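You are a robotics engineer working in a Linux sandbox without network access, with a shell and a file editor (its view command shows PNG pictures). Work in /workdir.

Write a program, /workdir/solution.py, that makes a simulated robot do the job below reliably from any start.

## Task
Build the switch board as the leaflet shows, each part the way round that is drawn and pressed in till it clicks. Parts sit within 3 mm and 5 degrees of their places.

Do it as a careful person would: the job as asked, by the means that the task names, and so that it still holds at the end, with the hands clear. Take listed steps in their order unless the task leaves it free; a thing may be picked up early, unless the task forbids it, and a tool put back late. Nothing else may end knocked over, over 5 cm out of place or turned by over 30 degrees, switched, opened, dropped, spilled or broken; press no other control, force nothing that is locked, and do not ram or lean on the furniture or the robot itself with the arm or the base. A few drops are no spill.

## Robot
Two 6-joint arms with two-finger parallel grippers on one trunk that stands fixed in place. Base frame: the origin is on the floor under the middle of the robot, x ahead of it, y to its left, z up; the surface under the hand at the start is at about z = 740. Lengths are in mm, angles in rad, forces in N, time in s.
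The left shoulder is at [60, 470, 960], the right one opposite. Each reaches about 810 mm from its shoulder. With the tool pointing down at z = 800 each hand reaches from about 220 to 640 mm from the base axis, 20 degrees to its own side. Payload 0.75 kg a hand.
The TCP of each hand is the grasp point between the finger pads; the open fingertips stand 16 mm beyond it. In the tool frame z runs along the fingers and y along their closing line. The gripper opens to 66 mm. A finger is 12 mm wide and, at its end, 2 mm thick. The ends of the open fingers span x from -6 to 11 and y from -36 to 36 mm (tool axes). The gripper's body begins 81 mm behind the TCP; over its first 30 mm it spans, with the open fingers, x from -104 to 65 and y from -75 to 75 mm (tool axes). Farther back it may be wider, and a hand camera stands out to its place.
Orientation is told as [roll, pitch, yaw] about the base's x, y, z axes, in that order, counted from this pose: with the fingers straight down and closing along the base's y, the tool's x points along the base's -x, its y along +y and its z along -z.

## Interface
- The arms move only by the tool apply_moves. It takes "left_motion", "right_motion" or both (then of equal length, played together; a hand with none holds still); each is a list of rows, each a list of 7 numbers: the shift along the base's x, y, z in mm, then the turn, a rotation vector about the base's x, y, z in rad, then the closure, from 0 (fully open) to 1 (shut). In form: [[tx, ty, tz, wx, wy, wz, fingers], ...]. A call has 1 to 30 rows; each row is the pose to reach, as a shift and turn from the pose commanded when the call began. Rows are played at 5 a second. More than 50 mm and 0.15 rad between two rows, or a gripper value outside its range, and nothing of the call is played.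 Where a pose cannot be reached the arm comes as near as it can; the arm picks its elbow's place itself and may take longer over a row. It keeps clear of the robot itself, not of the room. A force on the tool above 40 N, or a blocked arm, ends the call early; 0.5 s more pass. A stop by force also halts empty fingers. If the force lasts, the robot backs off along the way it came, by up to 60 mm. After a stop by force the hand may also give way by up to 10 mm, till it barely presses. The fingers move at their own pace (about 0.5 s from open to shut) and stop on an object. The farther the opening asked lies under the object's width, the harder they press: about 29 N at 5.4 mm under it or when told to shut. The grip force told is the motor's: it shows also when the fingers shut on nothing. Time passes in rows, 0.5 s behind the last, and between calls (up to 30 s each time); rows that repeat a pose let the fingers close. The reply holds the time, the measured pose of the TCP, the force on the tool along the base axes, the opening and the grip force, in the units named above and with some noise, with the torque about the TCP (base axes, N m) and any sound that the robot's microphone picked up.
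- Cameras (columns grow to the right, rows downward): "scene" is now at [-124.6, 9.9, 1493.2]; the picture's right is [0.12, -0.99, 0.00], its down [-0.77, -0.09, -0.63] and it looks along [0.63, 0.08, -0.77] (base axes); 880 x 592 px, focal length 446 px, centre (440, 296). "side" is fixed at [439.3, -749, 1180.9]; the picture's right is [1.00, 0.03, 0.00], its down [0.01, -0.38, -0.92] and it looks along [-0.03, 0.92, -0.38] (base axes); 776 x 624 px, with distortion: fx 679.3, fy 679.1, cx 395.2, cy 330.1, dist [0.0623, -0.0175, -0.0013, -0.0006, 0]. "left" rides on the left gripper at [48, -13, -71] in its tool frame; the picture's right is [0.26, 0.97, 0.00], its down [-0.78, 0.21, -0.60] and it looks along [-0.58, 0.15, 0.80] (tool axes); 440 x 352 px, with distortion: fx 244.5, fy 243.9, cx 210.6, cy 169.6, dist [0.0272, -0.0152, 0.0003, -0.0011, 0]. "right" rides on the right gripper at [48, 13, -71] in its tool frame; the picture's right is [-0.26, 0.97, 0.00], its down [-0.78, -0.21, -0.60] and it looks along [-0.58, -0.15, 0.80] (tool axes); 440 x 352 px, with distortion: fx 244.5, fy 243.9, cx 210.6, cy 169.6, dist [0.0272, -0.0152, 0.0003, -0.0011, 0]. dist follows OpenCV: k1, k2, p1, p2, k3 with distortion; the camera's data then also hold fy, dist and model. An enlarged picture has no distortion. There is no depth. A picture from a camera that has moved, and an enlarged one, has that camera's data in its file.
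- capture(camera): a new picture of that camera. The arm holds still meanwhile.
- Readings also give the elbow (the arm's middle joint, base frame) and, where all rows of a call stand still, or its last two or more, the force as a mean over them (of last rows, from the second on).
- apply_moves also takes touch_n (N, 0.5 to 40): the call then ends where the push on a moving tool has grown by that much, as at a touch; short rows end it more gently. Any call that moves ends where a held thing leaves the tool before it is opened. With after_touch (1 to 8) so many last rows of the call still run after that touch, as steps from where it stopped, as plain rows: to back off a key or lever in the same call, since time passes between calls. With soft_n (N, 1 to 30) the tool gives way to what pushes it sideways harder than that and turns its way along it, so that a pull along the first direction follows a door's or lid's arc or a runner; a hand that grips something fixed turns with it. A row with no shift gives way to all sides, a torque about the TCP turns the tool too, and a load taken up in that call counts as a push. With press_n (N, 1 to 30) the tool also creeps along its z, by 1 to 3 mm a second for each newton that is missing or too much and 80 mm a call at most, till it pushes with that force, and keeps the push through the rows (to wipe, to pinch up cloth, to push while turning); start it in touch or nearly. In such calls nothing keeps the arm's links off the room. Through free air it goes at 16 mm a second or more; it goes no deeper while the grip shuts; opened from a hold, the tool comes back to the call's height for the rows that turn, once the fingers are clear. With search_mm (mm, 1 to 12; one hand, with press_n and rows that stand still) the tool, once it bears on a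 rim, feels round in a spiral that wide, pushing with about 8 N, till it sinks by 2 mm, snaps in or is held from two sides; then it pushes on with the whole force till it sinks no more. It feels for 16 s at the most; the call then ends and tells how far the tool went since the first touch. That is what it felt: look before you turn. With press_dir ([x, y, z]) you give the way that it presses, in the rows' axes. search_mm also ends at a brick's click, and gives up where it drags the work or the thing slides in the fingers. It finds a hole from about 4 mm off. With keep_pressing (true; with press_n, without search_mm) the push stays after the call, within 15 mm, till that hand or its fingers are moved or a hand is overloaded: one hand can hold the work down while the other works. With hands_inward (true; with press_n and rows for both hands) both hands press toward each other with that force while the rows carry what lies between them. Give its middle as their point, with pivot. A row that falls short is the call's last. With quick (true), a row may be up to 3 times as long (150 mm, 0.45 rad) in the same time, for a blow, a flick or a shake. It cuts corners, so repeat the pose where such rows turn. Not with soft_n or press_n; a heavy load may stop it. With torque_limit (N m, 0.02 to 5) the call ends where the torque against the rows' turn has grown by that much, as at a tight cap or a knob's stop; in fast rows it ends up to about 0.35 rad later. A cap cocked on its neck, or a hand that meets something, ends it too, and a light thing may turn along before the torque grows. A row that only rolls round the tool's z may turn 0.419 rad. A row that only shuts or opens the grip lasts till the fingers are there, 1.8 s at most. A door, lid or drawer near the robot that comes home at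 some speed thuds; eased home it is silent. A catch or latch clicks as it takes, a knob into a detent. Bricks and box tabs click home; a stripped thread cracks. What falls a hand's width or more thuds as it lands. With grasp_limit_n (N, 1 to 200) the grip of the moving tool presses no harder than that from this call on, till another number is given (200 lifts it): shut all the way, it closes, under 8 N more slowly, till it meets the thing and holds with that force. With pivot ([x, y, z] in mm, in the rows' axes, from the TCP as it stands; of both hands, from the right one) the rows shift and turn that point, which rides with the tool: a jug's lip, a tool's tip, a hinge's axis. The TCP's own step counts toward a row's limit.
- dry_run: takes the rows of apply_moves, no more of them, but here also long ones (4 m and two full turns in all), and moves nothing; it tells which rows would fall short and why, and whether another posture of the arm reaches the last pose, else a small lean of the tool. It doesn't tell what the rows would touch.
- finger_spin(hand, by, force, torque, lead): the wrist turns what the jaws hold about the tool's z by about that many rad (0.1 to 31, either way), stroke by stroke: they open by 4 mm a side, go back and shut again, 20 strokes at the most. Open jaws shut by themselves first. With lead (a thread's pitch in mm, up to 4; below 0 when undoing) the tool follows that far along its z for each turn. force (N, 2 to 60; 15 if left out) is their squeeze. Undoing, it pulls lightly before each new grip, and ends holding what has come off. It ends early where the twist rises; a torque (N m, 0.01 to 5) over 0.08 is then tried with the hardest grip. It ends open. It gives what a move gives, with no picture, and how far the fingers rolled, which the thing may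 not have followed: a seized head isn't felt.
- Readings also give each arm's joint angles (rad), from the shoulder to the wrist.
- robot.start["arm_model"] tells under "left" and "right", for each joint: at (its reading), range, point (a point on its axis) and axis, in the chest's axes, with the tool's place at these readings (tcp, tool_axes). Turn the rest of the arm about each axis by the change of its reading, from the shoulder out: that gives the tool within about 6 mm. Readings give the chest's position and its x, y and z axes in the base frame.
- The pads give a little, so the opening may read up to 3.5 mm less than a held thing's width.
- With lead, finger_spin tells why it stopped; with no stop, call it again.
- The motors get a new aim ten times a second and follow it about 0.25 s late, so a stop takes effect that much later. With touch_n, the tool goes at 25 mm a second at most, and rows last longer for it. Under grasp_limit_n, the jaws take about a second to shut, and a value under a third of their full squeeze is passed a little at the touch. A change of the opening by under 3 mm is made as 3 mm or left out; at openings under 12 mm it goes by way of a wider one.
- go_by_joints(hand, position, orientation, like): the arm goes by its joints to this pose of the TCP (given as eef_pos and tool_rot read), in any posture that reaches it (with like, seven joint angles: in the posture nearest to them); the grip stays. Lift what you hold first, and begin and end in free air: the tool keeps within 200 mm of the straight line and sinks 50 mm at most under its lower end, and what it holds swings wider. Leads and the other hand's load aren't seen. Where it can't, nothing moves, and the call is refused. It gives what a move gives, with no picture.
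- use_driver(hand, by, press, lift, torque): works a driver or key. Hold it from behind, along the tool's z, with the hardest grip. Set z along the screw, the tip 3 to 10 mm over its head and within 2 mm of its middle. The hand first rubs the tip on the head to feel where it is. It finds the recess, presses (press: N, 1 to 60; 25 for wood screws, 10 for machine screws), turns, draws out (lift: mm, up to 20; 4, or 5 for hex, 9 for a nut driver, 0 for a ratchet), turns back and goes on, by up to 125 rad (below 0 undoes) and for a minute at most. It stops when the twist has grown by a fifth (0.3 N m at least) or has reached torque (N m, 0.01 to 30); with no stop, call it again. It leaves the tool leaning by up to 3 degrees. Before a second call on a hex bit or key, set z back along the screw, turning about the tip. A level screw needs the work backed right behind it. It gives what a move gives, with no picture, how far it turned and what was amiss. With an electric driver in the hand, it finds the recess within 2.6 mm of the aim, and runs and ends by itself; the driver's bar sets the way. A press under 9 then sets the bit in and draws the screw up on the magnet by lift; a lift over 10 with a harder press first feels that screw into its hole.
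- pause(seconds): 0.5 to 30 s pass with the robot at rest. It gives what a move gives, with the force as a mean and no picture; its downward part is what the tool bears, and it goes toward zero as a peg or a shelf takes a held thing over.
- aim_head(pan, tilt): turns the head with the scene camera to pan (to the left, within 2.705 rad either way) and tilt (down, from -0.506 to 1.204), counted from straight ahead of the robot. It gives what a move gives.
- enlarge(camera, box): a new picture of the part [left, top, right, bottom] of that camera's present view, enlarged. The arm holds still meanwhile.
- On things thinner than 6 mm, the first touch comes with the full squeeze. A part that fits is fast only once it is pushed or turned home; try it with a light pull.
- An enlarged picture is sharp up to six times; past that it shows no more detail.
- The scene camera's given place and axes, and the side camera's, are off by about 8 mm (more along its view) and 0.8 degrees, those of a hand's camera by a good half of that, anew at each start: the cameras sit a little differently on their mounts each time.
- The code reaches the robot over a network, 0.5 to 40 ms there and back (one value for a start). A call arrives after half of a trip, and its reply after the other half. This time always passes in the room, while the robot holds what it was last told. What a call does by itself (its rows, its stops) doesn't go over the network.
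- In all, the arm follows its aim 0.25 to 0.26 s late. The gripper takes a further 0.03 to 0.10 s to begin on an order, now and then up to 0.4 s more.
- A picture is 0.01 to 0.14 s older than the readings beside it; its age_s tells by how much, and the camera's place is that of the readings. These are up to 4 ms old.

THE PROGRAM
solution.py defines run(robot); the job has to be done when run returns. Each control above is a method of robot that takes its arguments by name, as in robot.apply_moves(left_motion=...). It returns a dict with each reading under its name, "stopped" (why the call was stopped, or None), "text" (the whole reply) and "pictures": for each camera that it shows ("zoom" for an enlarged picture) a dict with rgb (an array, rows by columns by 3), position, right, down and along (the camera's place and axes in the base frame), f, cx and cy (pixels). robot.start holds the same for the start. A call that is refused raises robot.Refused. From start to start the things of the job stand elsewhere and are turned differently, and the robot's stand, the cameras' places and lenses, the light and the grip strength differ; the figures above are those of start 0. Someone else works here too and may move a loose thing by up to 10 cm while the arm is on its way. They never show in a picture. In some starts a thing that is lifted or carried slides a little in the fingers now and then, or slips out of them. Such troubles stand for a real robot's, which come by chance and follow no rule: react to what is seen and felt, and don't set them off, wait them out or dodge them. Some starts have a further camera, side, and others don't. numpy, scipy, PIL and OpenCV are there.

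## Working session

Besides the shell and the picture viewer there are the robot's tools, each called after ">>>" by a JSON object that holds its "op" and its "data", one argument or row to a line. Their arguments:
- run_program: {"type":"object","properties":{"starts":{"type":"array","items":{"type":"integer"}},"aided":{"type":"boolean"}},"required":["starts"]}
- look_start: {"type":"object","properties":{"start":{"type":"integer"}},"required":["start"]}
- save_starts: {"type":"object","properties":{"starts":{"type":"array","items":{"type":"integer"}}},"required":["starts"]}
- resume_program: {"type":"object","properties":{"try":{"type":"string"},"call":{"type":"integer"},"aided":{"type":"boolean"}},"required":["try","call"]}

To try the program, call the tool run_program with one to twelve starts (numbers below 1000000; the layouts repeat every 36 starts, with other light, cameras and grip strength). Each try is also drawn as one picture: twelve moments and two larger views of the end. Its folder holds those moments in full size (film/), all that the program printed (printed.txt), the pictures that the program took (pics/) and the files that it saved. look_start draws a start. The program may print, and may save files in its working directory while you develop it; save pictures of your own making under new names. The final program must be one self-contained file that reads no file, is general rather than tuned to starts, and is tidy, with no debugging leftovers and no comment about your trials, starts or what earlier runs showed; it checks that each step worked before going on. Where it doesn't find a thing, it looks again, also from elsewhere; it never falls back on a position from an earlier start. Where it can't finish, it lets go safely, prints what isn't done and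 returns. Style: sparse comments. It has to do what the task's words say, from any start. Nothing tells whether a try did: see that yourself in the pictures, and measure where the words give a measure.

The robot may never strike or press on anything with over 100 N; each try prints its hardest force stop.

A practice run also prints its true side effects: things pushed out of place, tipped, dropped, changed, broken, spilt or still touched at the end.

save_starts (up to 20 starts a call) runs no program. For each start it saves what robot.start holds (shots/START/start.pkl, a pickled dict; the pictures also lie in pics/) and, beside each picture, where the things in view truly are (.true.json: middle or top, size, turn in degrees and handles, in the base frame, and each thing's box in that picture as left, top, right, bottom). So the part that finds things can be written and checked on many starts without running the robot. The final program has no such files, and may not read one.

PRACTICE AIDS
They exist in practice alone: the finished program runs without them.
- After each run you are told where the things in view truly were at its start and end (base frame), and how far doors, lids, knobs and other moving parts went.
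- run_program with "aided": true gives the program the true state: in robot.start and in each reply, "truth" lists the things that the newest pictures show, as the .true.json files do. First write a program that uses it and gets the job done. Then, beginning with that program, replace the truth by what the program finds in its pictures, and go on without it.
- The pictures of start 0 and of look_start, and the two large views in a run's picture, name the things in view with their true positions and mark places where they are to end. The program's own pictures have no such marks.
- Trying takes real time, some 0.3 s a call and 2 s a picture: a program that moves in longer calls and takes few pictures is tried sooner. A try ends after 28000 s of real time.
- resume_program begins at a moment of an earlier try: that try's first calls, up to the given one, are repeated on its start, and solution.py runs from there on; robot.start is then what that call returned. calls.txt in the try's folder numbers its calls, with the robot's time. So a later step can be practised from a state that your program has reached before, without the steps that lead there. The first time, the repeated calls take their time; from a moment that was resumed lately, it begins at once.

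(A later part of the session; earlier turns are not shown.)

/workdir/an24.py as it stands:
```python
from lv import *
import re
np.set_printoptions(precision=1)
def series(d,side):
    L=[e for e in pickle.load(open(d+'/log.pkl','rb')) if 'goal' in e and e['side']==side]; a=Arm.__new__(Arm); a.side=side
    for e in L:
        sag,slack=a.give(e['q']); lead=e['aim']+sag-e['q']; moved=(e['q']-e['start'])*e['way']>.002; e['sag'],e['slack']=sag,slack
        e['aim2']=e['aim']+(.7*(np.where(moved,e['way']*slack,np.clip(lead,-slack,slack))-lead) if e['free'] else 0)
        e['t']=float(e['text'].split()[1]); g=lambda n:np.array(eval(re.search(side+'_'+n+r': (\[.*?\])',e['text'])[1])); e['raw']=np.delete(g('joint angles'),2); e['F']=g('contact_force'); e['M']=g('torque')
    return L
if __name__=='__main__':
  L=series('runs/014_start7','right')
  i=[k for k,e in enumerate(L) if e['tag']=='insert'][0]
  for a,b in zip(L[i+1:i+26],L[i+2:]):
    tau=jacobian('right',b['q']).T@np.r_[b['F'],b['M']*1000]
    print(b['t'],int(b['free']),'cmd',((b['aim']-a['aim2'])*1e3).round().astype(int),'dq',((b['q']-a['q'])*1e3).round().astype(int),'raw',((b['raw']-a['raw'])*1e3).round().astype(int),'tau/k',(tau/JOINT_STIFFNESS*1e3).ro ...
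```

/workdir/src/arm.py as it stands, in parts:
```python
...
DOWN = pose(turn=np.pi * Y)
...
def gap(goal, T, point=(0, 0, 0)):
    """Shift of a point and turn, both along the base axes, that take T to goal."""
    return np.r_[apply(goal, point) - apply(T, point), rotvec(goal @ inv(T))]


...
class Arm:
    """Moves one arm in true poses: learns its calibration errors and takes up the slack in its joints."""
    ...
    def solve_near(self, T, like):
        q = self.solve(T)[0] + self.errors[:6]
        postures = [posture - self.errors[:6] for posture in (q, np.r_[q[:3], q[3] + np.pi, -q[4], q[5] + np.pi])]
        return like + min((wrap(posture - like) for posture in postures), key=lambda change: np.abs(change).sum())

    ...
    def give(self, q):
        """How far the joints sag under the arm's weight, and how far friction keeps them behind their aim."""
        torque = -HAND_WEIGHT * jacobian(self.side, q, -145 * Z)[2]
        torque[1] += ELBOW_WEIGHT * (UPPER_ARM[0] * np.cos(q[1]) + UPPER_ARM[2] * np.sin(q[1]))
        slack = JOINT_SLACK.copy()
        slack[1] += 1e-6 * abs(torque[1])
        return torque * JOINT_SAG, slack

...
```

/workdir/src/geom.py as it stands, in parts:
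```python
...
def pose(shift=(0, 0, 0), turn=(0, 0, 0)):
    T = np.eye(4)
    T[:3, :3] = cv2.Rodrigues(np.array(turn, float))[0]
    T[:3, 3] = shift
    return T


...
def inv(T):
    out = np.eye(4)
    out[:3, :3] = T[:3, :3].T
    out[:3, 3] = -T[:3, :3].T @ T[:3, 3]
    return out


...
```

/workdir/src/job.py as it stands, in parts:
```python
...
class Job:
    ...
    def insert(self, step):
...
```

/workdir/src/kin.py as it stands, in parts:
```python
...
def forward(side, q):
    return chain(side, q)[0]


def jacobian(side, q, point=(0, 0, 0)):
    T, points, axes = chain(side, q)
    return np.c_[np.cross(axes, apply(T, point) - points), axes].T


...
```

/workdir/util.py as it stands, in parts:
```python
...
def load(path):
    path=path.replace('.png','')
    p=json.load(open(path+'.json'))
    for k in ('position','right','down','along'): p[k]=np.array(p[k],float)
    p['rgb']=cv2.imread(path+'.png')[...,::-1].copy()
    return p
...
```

```bash
cd /workdir && cat > an26.py <<'E'
from an24 import *
def data(d,side):
    L=series(d,side); a=Arm.__new__(Arm); a.side=side; a.errors=np.zeros(18)
    prev=L[0]['start']-a.give(L[0]['start'])[0]; C=forward(side,L[0]['start']); C[:3,:3]=DOWN[:3,:3]; out=[]
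    for e in L:
        g=gap(forward(side,e['aim']),forward(side,prev)); prev=e['aim2']; p=C[:3,3]+g[:3]; C=pose(turn=g[3:])@C; C[:3,3]=p
        aim=a.solve_near(C,e['aim']); ok=((e['q']-e['start'])*e['way']>.006)&e['free']
        out.append((C,np.where(ok,e['q']-aim-e['sag']+e['way']*e['slack'],np.nan)*1e3,np.linalg.inv(jacobian(side,aim)),e['way'],e['q']))
    return list(map(np.array,zip(*out)))
if __name__=='__main__':
  for d,side in (('runs/016_start14','left'),('runs/016_start17','left'),('runs/016_start20','right')):
    C,r,Ji,w,Q=data(d,side)
    for j in (0,3,5): print(j,' '.join(f'{x:.0f}' for x in r[:,j][~np.isnan(r[:,j])][:70]))
E
python3 an26.py
```

```text
0 -10 -1 -4 4 -12 -4 -3 -5 -8 1 2 -3 0 -3 -3 -3 -3 -4 -5 -5 -3 -6 -3 -3 -4 -3 -3 -10 -1 -1 -3 -1 -0 4 2 4 4 2 2
3 -4 12 -35 11 11 9 12 11 13 7 12 6 10 -3 -6 -1 -6 -4 17 19 18 19 11 15 13 17 21 15 10 9 8 7 8 9 10 8 8 14 14 16 12 15 13 14 14 10 19 23 26 27 21 28 26 23 24 28 2 0 -5 -3 -3 -1 -3 -3 -5 -7 -6 -1 -3 -4
5 -12 -2 -6 39 -11 -7 -3 -7 -5 -6 -13 -8 -9 -6 -9 11 10 7 10 11 5 8 8 8 -20 -28 -30 -19 -24 -15 -24 -20 -21 -27 -20 -10 -13 -5 -9 -9 -2 -6 -5 -8 -2 -8 -4 -7 -12 -14 -21 -17 -19 -12 -17 -14 -17 -15 -15 -12 -24 -27 -30 -34 -28 -31 -27 -31 -28 -32
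0 -8 0 -7 1 -7 7 2 0 1 3 -4 -4 -4 -3 -12 1 5 1 2 -0 4 -0 2 7 3 4 2 3 5 1 5 1 3 -7 3 5 2 1 8 4 5 0 3 5
3 1 14 -31 7 -9 -12 -3 -14 -11 -19 -23 -30 -11 -3 -18 -16 8 9 14 8 7 10 -7 -7 -4 -12 -5 -9 -9 -10 -13 -9 -14 -7 -7 -8 -11 -9 -7 -12 -6 -10 -14 -8 -5 -6 -7 -4 -6 -7 -5 -6 -5 -8 -9 6 -4 -11 -6 -10 -7 -11 -10 -9 -9 -6 -8 -6 -4 -7
5 -13 -6 -14 31 -10 3 11 -1 11 5 20 28 31 12 7 19 19 -9 -9 -12 -7 -16 -6 -8 -8 -4 -15 4 4 11 9 6 12 2 10 9 11 9 8 13 11 9 10 12 6 11 12 4 5 14 3 4 -5 -3 -1 -4 -3 -1 3 -3 8 4 4 7 7 3 4 7 13 -8
0 7 1 -3 1 1 -3 -0 -0 5 2 -1 4 1 -2 -1 -1 1 -2 -1 -2 8 4 -3 2 -1 2 2 -3 -4 -1 1 1 1 1 -2 1 3 -1 -2 3 3 1 -1 7 -1 -3 -2 -11 -4 -2 -2 -4 0 -0 0
3 6 -8 2 4 1 4 8 1 3 6 2 8 9 10 9 6 13 3 7 2 10 38 34 25 39 26 41 46 40 26 36 -13 -12 -10 -10 -15 -9 -11 -9 8 7 5 4 -4 -1 -6 7 -2 6 -3 -2 -0 -0 2 4 -2 -6 1 -1 -5 -2 -1 8 19 2 10 5 6 7 5
5 4 2 -9 8 -3 -2 -8 -5 -6 -7 -12 -1 5 -5 -5 -5 1 -9 -8 -9 -12 -2 -9 -4 -9 -6 -14 -11 -46 -44 -35 -41 -46 -34 -43 -51 -48 -35 -52 12 8 10 5 12 14 8 13 12 -9 -12 -11 -5 -10 -4 -4 -8 -12 -8 0 -3 -9 -14 -11 -6 -4 -13 -1 -3 -1 0
```

```bash
cd /workdir && cat > tmp/a.py <<'E'
import sys; sys.path.insert(0,'.')
from lv import *
O=pickle.load(open('runs/018_start7/log.pkl','rb')); Rn=Rotation; D=Rn.from_matrix(DOWN[:3,:3]); rng=np.random.default_rng(0)
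rd=lambda x,q:(x/q).round()*q
def orth(M): U,_,V=np.linalg.svd(M); return Rn.from_matrix(U@V)
H={'none':lambda R,q:R,'rpy':lambda R,q:Rn.from_euler('xyz',rd((R*D.inv()).as_euler('xyz'),q))*D,'rv0':lambda R,q:Rn.from_rotvec(rd((R*D.inv()).as_rotvec(),q))*D,'rv':lambda R,q:Rn.from_rotvec(rd(R.as_rotvec(),q)),'quat':lambda R,q:Rn.from_quat(rd(R.as_quat(),q/2)),'mat':lambda R,q:orth(rd(R.as_matrix(),q))}
for (side,name),g in itertools.groupby(O,lambda e:(e['side'],e['name'])):
    g=list(g); C=np.cumsum([e['c'] for e in g],0)[:,3:]
    if name not in('roll2','roll7','pitch2','roll2+t'): continue
    R=Rn.from_euler('xyz',[e['tool_rot'] for e in g])*D; obs=(R*R[0].inv()).as_rotvec()[2:]; N=1500; off=rng.uniform(-.012,.012,(N,3)); n=len(g)
    A=Rn.from_rotvec((C[None]+off[:,None]).reshape(-1,3))*R[0]; out=[]
    for h,f in H.items():
        for q in (.005,.0087,.01):
            P=(f(A,q)*R[0].inv()).as_rotvec().reshape(N,n,3)[:,2:]-obs; out.append((round(float(np.sqrt(P.var(1).mean(1)).min()*1e3),2),h,q))
    print(name,out[0],sorted(out)[:4]); print((np.array([e['tool_rot'] for e in g]).T*1e3).round().astype(int))
E
python3 tmp/a.py
```

```text
roll2 (2.45, 'none', 0.005) [(1.81, 'rpy', 0.005), (1.99, 'mat', 0.005), (2.05, 'mat', 0.0087), (2.08, 'mat', 0.01)]
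[[   0    0    0    0    4    4    4    4    5    5    7    9    9   11   11   11   14   14   14   14   15   15   15   17   17]
 [-410 -408 -409 -409 -409 -407 -407 -407 -405 -405 -408 -408 -407 -401 -401 -401 -400 -400 -400 -400 -400 -400 -400 -400 -400]
 [-553 -553 -555 -555 -562 -562 -562 -562 -569 -569 -574 -576 -576 -585 -585 -585 -590 -590 -590 -590 -597 -597 -597 -602 -602]]
roll7 (2.38, 'none', 0.005) [(1.87, 'quat', 0.0087), (2.01, 'mat', 0.005), (2.01, 'quat', 0.01), (2.04, 'quat', 0.005)]
[[  -9   -7   -5   -3    0    7    9   14   16   16   17   19   24]
 [-408 -408 -406 -407 -407 -403 -403 -408 -407 -407 -405 -401 -401]
 [-543 -543 -552 -560 -571 -578 -578 -595 -604 -604 -613 -622 -632]]
roll2+t (1.97, 'none', 0.005) [(1.69, 'mat', 0.0087), (1.76, 'mat', 0.01), (1.77, 'mat', 0.005), (1.86, 'rv', 0.01)]
[[   5    5    5    7    7    7    7   10   10    9    9   12   12   16   16   16   16   17   17   17   17]
 [-407 -407 -407 -407 -407 -407 -407 -405 -405 -405 -403 -409 -410 -410 -409 -407 -407 -407 -407 -404 -405]
 [-546 -546 -546 -553 -555 -555 -555 -562 -562 -562 -562 -571 -571 -580 -579 -579 -579 -587 -587 -586 -586]]
pitch2 (2.54, 'none', 0.005) [(2.3, 'rpy', 0.005), (2.34, 'mat', 0.005), (2.39, 'mat', 0.01), (2.39, 'rpy', 0.0087)]
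[[   0    2    2    2    2    2    2    4    4    3   -4   -2   -2   -2   -2   -2   -2   -2    0    0    2    2    2   -3   -4]
 [-408 -408 -408 -393 -393 -394 -394 -388 -388 -389 -384 -379 -379 -379 -373 -373 -373 -366 -366 -366 -361 -359 -361 -358 -351]
 [-553 -555 -555 -555 -555 -555 -555 -557 -557 -557 -555 -555 -555 -555 -557 -557 -557 -557 -557 -557 -551 -551 -551 -550 -550]]
```

```bash
cd /workdir && ls && wc -l src/*.py && cat mk.sh build.py ed.py
```

```text
an1.py
an10.py
an11.py
an12.py
an13.py
an14.py
an15.py
an16.py
an17.py
an18.py
an19.py
an2.py
an20.py
an21.py
an22.py
an23.py
an24.py
an25.py
an26.py
an3.py
an4.py
an5.py
an6.py
an7.py
an8.py
an9.py
brief.py
build.py
bundle.py
ed.py
fake.py
ins.py
lv.py
meas1.py
meas2.py
meas3.py
meas4.py
mk.sh
mkworld.py
pics
pl1.py
runs
shots
solution.py
src
start0
sv1.py
sv2.py
sv3.py
sv4.py
tmp
util.py
   240 src/arm.py
   184 src/arm_old.py
    70 src/geom.py
   337 src/job.py
    56 src/kin.py
   183 src/parts.py
   155 src/plan.py
   194 src/survey.py
   256 src/track.py
    36 src/w0.py
   169 src/world.py
    39 src/x1.py
    40 src/x2.py
    54 src/x3.py
    62 src/x4.py
    30 src/x5.py
    18 src/x6.py
    30 src/x7.py
    61 src/x8.py
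    16 src/x9.py
  2230 total
python3 build.py geom track parts kin arm survey world plan job
import sys,re
out=''
for n in sys.argv[1:]:
    t=open(f'/workdir/src/{n}.py').read()
    t=re.sub(r'^from \w+ import \*\n','',t,flags=re.M)
    out+=t.strip('\n')+'\n\n\n'
open('/workdir/solution.py','w').write(out.rstrip('\n')+'\n')
def sub(f,*pairs):
    f=f if '.' in f else f'/workdir/src/{f}.py'
    s=open(f).read()
    for a,b in zip(pairs[::2],pairs[1::2]):
        if isinstance(a,tuple):
            assert s.count(a[0])==1,(f,a[0],s.count(a[0]))
            i=s.index(a[0]); j=s.index(a[1],i+1); s=s[:i]+b+s[j:]
        else:
            assert s.count(a)==1,(f,a,s.count(a))
            s=s.replace(a,b)
    open(f,'w').write(s)
```

```bash
cd /workdir && cat src/job.py
```

```text
from plan import *


# ---------------------------------------------------------------- the job

ON_BENCH = (4, 4, 0.8, 0.01, 0.01, 0.12)
ANYHOW = (2.5, 2.5, 4, 0.08, 0.08, 0.06)
SEARCH_PATTERN = [(0, 0), (0, 0), (1.2, 0), (-1.2, 0), (0, 1.2), (0, -1.2), (2.2, 0), (-2.2, 0)]


class Job:
    def __init__(self, robot):
        self.robot, self.world, self.heard = robot, World(), collections.Counter()
        self.arms = [Arm(robot, side, self.heard) for side in SIDES]
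        self.steps = [copy.copy(step) for step in STEPS]
        self.carry = None

    def seat(self, step):
        return self.world.things[0].T @ step.place

    def others(self, thing=None):
        return solids_of(self.world.things, [thing])

    # ------------------------------------------------------------ getting about

    def travel(self, arm, goal, opening=None):
        points = [finger_points(arm.opening), finger_points(opening or 0), HAND_POINTS]
        thing = self.carry and self.carry.thing
        if thing:
            points.append(apply(self.carry.held, lattice(thing.shape.low - 3 * Z, thing.shape.high)))
        arm.parked = False
        arm.follow(route(arm, Terrain(self.world, thing), goal, np.vstack(points)), opening)

    def park(self, but=None):
        for arm in self.arms:
            if arm is not but and not arm.parked:
                aside = hand((280, -600 * SIDES[arm.side], 1030), 0, 0)
                self.travel(arm, aside) if self.world.things else arm.follow([arm.solve(aside)[0]])
                arm.parked = True

    def approach(self, arm, goal, opening):
        self.park(arm)
        self.travel(arm, goal, opening)
        return arm.locate(self.others())

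    def calibrate(self, arm):
        inward, y = SIDES[arm.side], self.world.things[0].T[1, 3] / 2
        spots = (((380, y - 180 * inward, 900), 0, 0), ((420, y - 30 * inward, 880), inward, 0.4),
                 ((480, y - 150 * inward, 880), -2.4 * inward, -0.5))
        for spot in spots:
            self.park(arm)
            self.travel(arm, hand(*spot), 66)
            if arm.mount_score < 0.45:
                arm.calibrate_camera()
            if arm.mount_score > 0.3:
                arm.locate(self.others())

    # ------------------------------------------------------------ looking

    def survey(self):
        TAG[0] = 'survey'  # DEV
        self.park()
        self.robot.aim_head(pan=0, tilt=0.9)
        view, tiles = View(self.robot.capture(camera='scene')['pictures']['scene']), []
        for spot in itertools.product((380, 630), (-540, -180, 180, 540), [BENCH_Z + 10]):
            half = 235 * view.f / apply(inv(view.T), spot)[2] * view.size / view.size[0]
            middle = np.clip(view.project(spot), half, view.size - half)
            box = [float(v) for v in np.r_[middle - half, middle + half]]
            tiles.append(View(self.robot.enlarge(camera='scene', box=box)['pictures']['zoom']))
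            LOG.append(dict(pic=1, tag='tile'))  # DEV
        self.world.survey(tiles)
        note('world', self, correction=self.world.correction)  # DEV
        print('survey: missing', self.world.missing(), 'box', self.world.things[0].T[:2, 3].round())  # DEV

    def refit(self, view, thing, sigma):
        """Corrects the pose of a thing from a hand's picture."""
        fit = search(view, [(thing.shape, np.eye(4))], thing.T, sigma, 16, self.others(thing))
        print(' fit', thing.kind, round(fit.score, 2), fit.count, deg(twist(inv(thing.T) @ fit.T)))  # DEV
        note('refit', self, kind=thing.kind, prior=thing.T, T=fit.T, score=fit.score)  # DEV
        if fit.score < 0.3:
            raise Setback(f'the {thing.kind} is not where it was')
        thing.T = fit.T

    def check_way_round(self, arm, view, thing, sigma):
        """Looks closely at a part that has look-alike turns, and tells whether it lies as was thought."""
        view, others = arm.look([(thing.shape, thing.T)]), self.others(thing)
        fits = [Fit([view], [(thing.shape, np.eye(4))], thing.T @ turn, sigma, others) for turn in look_alikes(thing.kind)]
        scores = [fit.score + telltale_score(view, thing.kind, fit.T, others) for fit in fits]
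        print(' way round', np.round(scores, 2).tolist())  # DEV
        scores[0] += 0.05
        thing.T = fits[np.argmax(scores)].T
        return np.argmax(scores) == 0

    def fit_held(self, view):
        """Corrects the pose of the carried part in the hand."""
        carry, arm = self.carry, self.carry.arm
        tips = arm.tool @ pose(TIP)
        part = [(carry.thing.shape, pose(-TIP) @ carry.held)]
        others = self.others(carry.thing) + fingers(arm.tool, arm.opening)
        sigma = (2, 0.5, 1.5, 0.03, 0.08, 0.03)
        fit = search(view, part, tips, sigma, 12, others, 2)
        if fit.score < 0.8 * carry.score:
            wider = [search(view, part, tips @ pose(turn=pitch * Y), 2 * np.array(sigma), 30, others)
                     for pitch in (-0.4, -0.2, 0, 0.2, 0.4)]
            fit = max(wider + [fit], key=lambda f: f.score + 0.05 * (f is fit))
        print('  held', round(fit.score, 2), fit.count, deg(twist(inv(tips) @ fit.T)), 'open', arm.opening)  # DEV
        note('held', self, kind=carry.thing.kind, prior=arm.tool @ carry.held, T=fit.T @ part[0][1], score=fit.score)  # DEV
        if fit.score < 0.25:
            raise Setback(f'the {carry.thing.kind} does not show in the hand')
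        carry.held, carry.score = inv(arm.tool) @ fit.T @ part[0][1], fit.score

    def fit_board(self, view, seat):
        """The seat as a hand's picture shows it."""
        carry = self.carry
        held = [(carry.thing.shape, carry.arm.tool @ carry.held)]
        board = placed(inv(seat), solids_of(self.world.fitted))
        fit = search(view, board, seat, np.repeat([1.2, 0.006], 3), 8, held, 2)
        print('  board', round(fit.score, 2), fit.count, deg(twist(inv(seat) @ fit.T)))  # DEV
        note('board', self, prior=seat, T=fit.T, score=fit.score)  # DEV
        return fit.T

    # ------------------------------------------------------------ handling

    def pick(self, carry):
        TAG[0] = 'pick'  # DEV
        arm, thing, grip = carry.arm, carry.thing, carry.grip
        before, turn = thing.middle, inv(thing.T) @ carry.start
        view = self.approach(arm, raised(carry.start @ grip.tool, HOVER), grip.opening)
        sigma = (3, 3, 3, 0.02, 0.02, 0.03) if thing.large else ON_BENCH if thing.upright else ANYHOW
        self.refit(view, thing, sigma)
        if thing.kind in TELLTALES and not thing.large and not self.check_way_round(arm, view, thing, sigma):
            return False
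        if norm(thing.middle - before) > 5:
            return False
        carry.start = thing.T @ turn
        goal = carry.start @ grip.tool
        goal = arm.within_reach(goal, apply(goal, TIP))
        arm.lower(goal, 0.7 if thing.large else 1.0)
        miss = gap(goal, arm.tool, TIP)
        print(' at grip', deg(miss))  # DEV
        if norm(miss[:3]) > 4:
            raise Setback(f'the fingers did not get round the {thing.kind}')
        arm.grip(0, grasp_limit_n=grip.squeeze)
        print(' opening', arm.opening, 'of', round(grip.width, 1))  # DEV
        if abs(arm.opening + 1 - grip.width) > 3.5:
            arm.grip(max(grip.opening, arm.opening + 6))
            raise Setback(f'the fingers missed the {thing.kind}')
        offset = twist(inv(arm.tool) @ carry.start @ grip.tool) * (1, 0, 1, 0, 1, 0)
        carry.held, carry.score, self.carry = pose(offset[:3], offset[3:]) @ inv(grip.tool), 0.6, carry
        arm.lift(25)
        return True

    def bring(self, place):
        """Takes the carried part to a pose in free air and measures it there."""
        carry, arm = self.carry, self.carry.arm
        self.travel(arm, place @ inv(carry.held))
        self.fit_held(arm.locate(self.others(carry.thing), [(carry.thing.shape, arm.tool @ carry.held)]))

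    def holding_at(self, place):
        return self.carry.arm.within_reach(place @ inv(self.carry.held), place[:3, 3])

    def let_go(self):
        carry, arm, self.carry = self.carry, self.carry.arm, None
        carry.thing.T = arm.tool @ carry.held
        arm.grip(carry.grip.opening)
        arm.lift(HOVER)

    def set_down(self, place):
        TAG[0] = 'set'  # DEV
        carry, arm = self.carry, self.carry.arm
        self.bring(raised(place, HOVER))
        arm.move(self.holding_at(raised(place, 5)), 10)
        arm.move(self.holding_at(raised(place, -1.5)), 3, free=False)
        print(' set down', deg(gap(place, arm.tool @ carry.held)))  # DEV
        self.let_go()
        carry.thing.T = place

    def lowest_hold(self, step, seat):
        """The height over the seat down to which the hand has room."""
        carry = self.carry
        tool = seat @ inv(carry.held)
        tips = np.vstack([finger_points(opening) for opening in (carry.grip.width, carry.grip.opening)])
        return max(1.5, 1 - carry.terrain.clearance(apply(tool, tips), 0),
                   4 - carry.terrain.clearance(apply(tool, HAND_POINTS), 4))

    def insert(self, step):
        TAG[0] = 'insert'  # DEV
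        carry, arm = self.carry, self.carry.arm
        seat = carry.goal
        self.bring(raised(seat, step.entry + 22))
        seat = carry.goal
        for offset in SEARCH_PATTERN:
            low = self.lowest_hold(step, carry.goal)
            if low > max(step.entry - 2, step.release + 1.5):
                raise Setback(f'the {step.kind} has shifted too far in the fingers')
            arm.move(self.holding_at(raised(seat, step.entry + 8)), 6)
            view = arm.look()
            self.fit_held(view)
            seat = self.fit_board(view, carry.goal)
            ahead = unit(view.T[:3, 2] * (1, 1, 0))
            target = pose(offset[0] * ahead + offset[1] * np.cross(Z, ahead)) @ seat
            self.line_up(target, step.entry + 3)
            arm.move(self.holding_at(raised(target, max(low, step.entry - 9) - 1)), 2.5, free=False)
            for force in (2, 4, 6):
                print('  down', offset, deg(twist(inv(seat) @ arm.tool @ carry.held)), 'low', round(low, 1))  # DEV
                if (inv(seat) @ arm.tool @ carry.held)[2, 3] < max(low + 1, step.entry - 5):
                    break
                arm.move(self.holding_at(raised(target, step.entry - 4)), force=-force * Z, free=False)
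            view = arm.look()
            self.fit_held(view)
            there = inv(self.fit_board(view, seat)) @ arm.tool @ carry.held
            print('  there', deg(twist(there)))  # DEV
            if there[2, 3] < max(step.entry - 2.5, low) and norm(there[:2, 3]) < 2.5:
                if there[2, 3] > low + 3:
                    arm.move(raised(arm.tool, low + 1 - there[2, 3]), 3, free=False)
                self.let_go()
                carry.thing.T = raised(carry.goal, 2)
                return
            arm.lift(14, 5)
        raise Setback(f'the {step.kind} does not go in')

    def line_up(self, target, height):
        carry, arm = self.carry, self.carry.arm
        for attempt in range(6):
            arm.move(self.holding_at(raised(target, height - 0.3 * attempt)), 4)
            miss = twist(inv(target) @ arm.tool @ carry.held)
            print('   line', deg(miss))  # DEV
            if norm(miss[:2]) + 0.6 * carry.thing.shape.radius * abs(miss[5]) < 0.55 + 0.1 * attempt:
                return

    def press(self, thing, tried):
        """Pushes a part with the fingertips, harder and harder, and tells whether it clicked."""
        TAG[0] = 'press'  # DEV
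        arm, tool, opening = plan_press(self.arms, Terrain(self.world, thing), thing, tried)
        tried.append(tool)
        goal = thing.T @ tool
        print(' press', arm.side, 'tilt', round(np.degrees(np.arccos(-tool[2, 2]))), 'spare', round(float(arm.solve(goal)[1])))  # DEV
        self.approach(arm, raised(goal, 22), opening)
        arm.lower(raised(goal, 3), 1.5)
        arm.move(goal, 3, free=False)
        clicks = self.heard['snap']
        for force in (4, 8, 12, 15, 18, 20, 22, 24):
            if self.heard['snap'] > clicks or norm(gap(goal, arm.tool, TIP)[:2]) > 7:
                break
            sunk = gap(arm.tool, goal, TIP)[2]
            arm.follow([arm.solve_near(raised(goal, sunk - 1), arm.q)], force=-force * Z, free=False)
            print('  push', force, deg(gap(arm.tool, goal, TIP)), arm.force)  # DEV
        arm.follow([arm.q], free=False)
        arm.lift(25)
        return self.heard['snap'] > clicks

    # ------------------------------------------------------------ the steps

    def standing_in(self, step):
        """The loose part that stands in the place of a step, if any."""
        for thing in self.world.loose:
            there = inv(self.seat(step)) @ thing.T
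            turned = wrap(yaw_of(there), 2 * np.pi / len(symmetries(step.kind)))
            if (thing.kind == step.kind and norm(there[:2, 3]) < 3.5 and there[2, 3] < step.entry - 1.5
                    and tilt_of(there) < 0.2 and abs(turned) < 0.2):
                return thing

    def choose(self, step):
        def carry_of(thing, regrip):
            return Transfer(self.arms, Terrain(self.world, thing), thing, self.seat(step), step.release, regrip)

        things = [thing for thing in self.world.loose if thing.kind == step.kind]
        if not things:
            raise Setback(f'no {step.kind} is in sight')
        for thing in sorted(things, key=lambda thing: carry_of(thing, False).cost):
            carry = carry_of(thing, True)
            if np.isfinite(carry.cost):
                print('CARRY', step.kind, describe(carry), 't', self.arms[0].reply['time_s'])  # DEV
                return carry
        raise Setback(f'no grip takes the {step.kind} to its place')

    def advance(self, step, tried):
        """Does the next thing that a step needs."""
        thing = self.standing_in(step)
        if thing:
            if self.press(thing, tried):
                step.thing, thing.T = thing, self.seat(step)
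                self.world.fitted.append(thing)
            return
        carry = self.choose(step)
        if self.pick(carry):
            self.insert(step) if carry.final else self.set_down(carry.goal)
            self.refit(carry.arm.locate(self.others(carry.thing)), carry.thing, ANYHOW)

    def recover(self):
        """Gets the hand free and looks over the bench again."""
        carry = self.carry
        if carry and carry.arm.opening > carry.grip.width - 5:
            try:
                carry.arm.lift(20)
                self.set_down(carry.start)
            except Setback as setback:
                print(setback)
        if self.carry:
            self.let_go()
        self.survey()

    def build(self):
        self.survey()
        for arm in self.arms:
            self.calibrate(arm)
        for step in self.steps:
            tried = []
            print('STEP', step.kind, step.place[:2, 3])  # DEV
            for _ in range(6):
                try:
                    self.advance(step, tried)
                except Setback as setback:
                    print('SETBACK', setback)
                    if 'no grip' in str(setback): break  # DEV
                    self.recover()
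                if step.thing:
                    break
            if not step.thing and step.kind == 'frame': return  # DEV


def deg(g): return np.r_[g[:3], np.degrees(g[3:])].round(1)  # DEV
def note(what, job, **k): LOG.append(dict(note=what, things=[(t.kind, t.T, t in job.world.fitted) for t in job.world.things if not (job.carry and job.carry.thing is t)], **k))  # DEV
def describe(t): return f"{t.arm.side} cost {t.cost:.2f} w {t.grip.width:.0f} tilt {np.degrees(np.arccos(-t.grip.tool[2,2]))*np.sign(-t.grip.tool[2,0]+1e-9):.0f} tip {apply(t.grip.tool,TIP).round()} spare {t.arm.solve(t.start@t.grip.tool)[1]:.0f},{t.arm.solve(t.goal@t.grip.tool)[1]:.0f} {'FINAL' if t.final else 'stage '+str(t.goal[:2,3].round())}"  # DEV


def run(robot):
    np.set_printoptions(precision=1, suppress=True, linewidth=200)  # DEV
    job = Job(robot)
    try:
        job.build()
        job.park()
    except Exception:  # DEV
        import traceback; print(traceback.format_exc())  # DEV
    import pickle; pickle.dump(LOG, open('log.pkl', 'wb'))  # DEV
    print(' ' * 1500)  # DEV
    print('not done:', [step.kind for step in job.steps if not step.thing])
```

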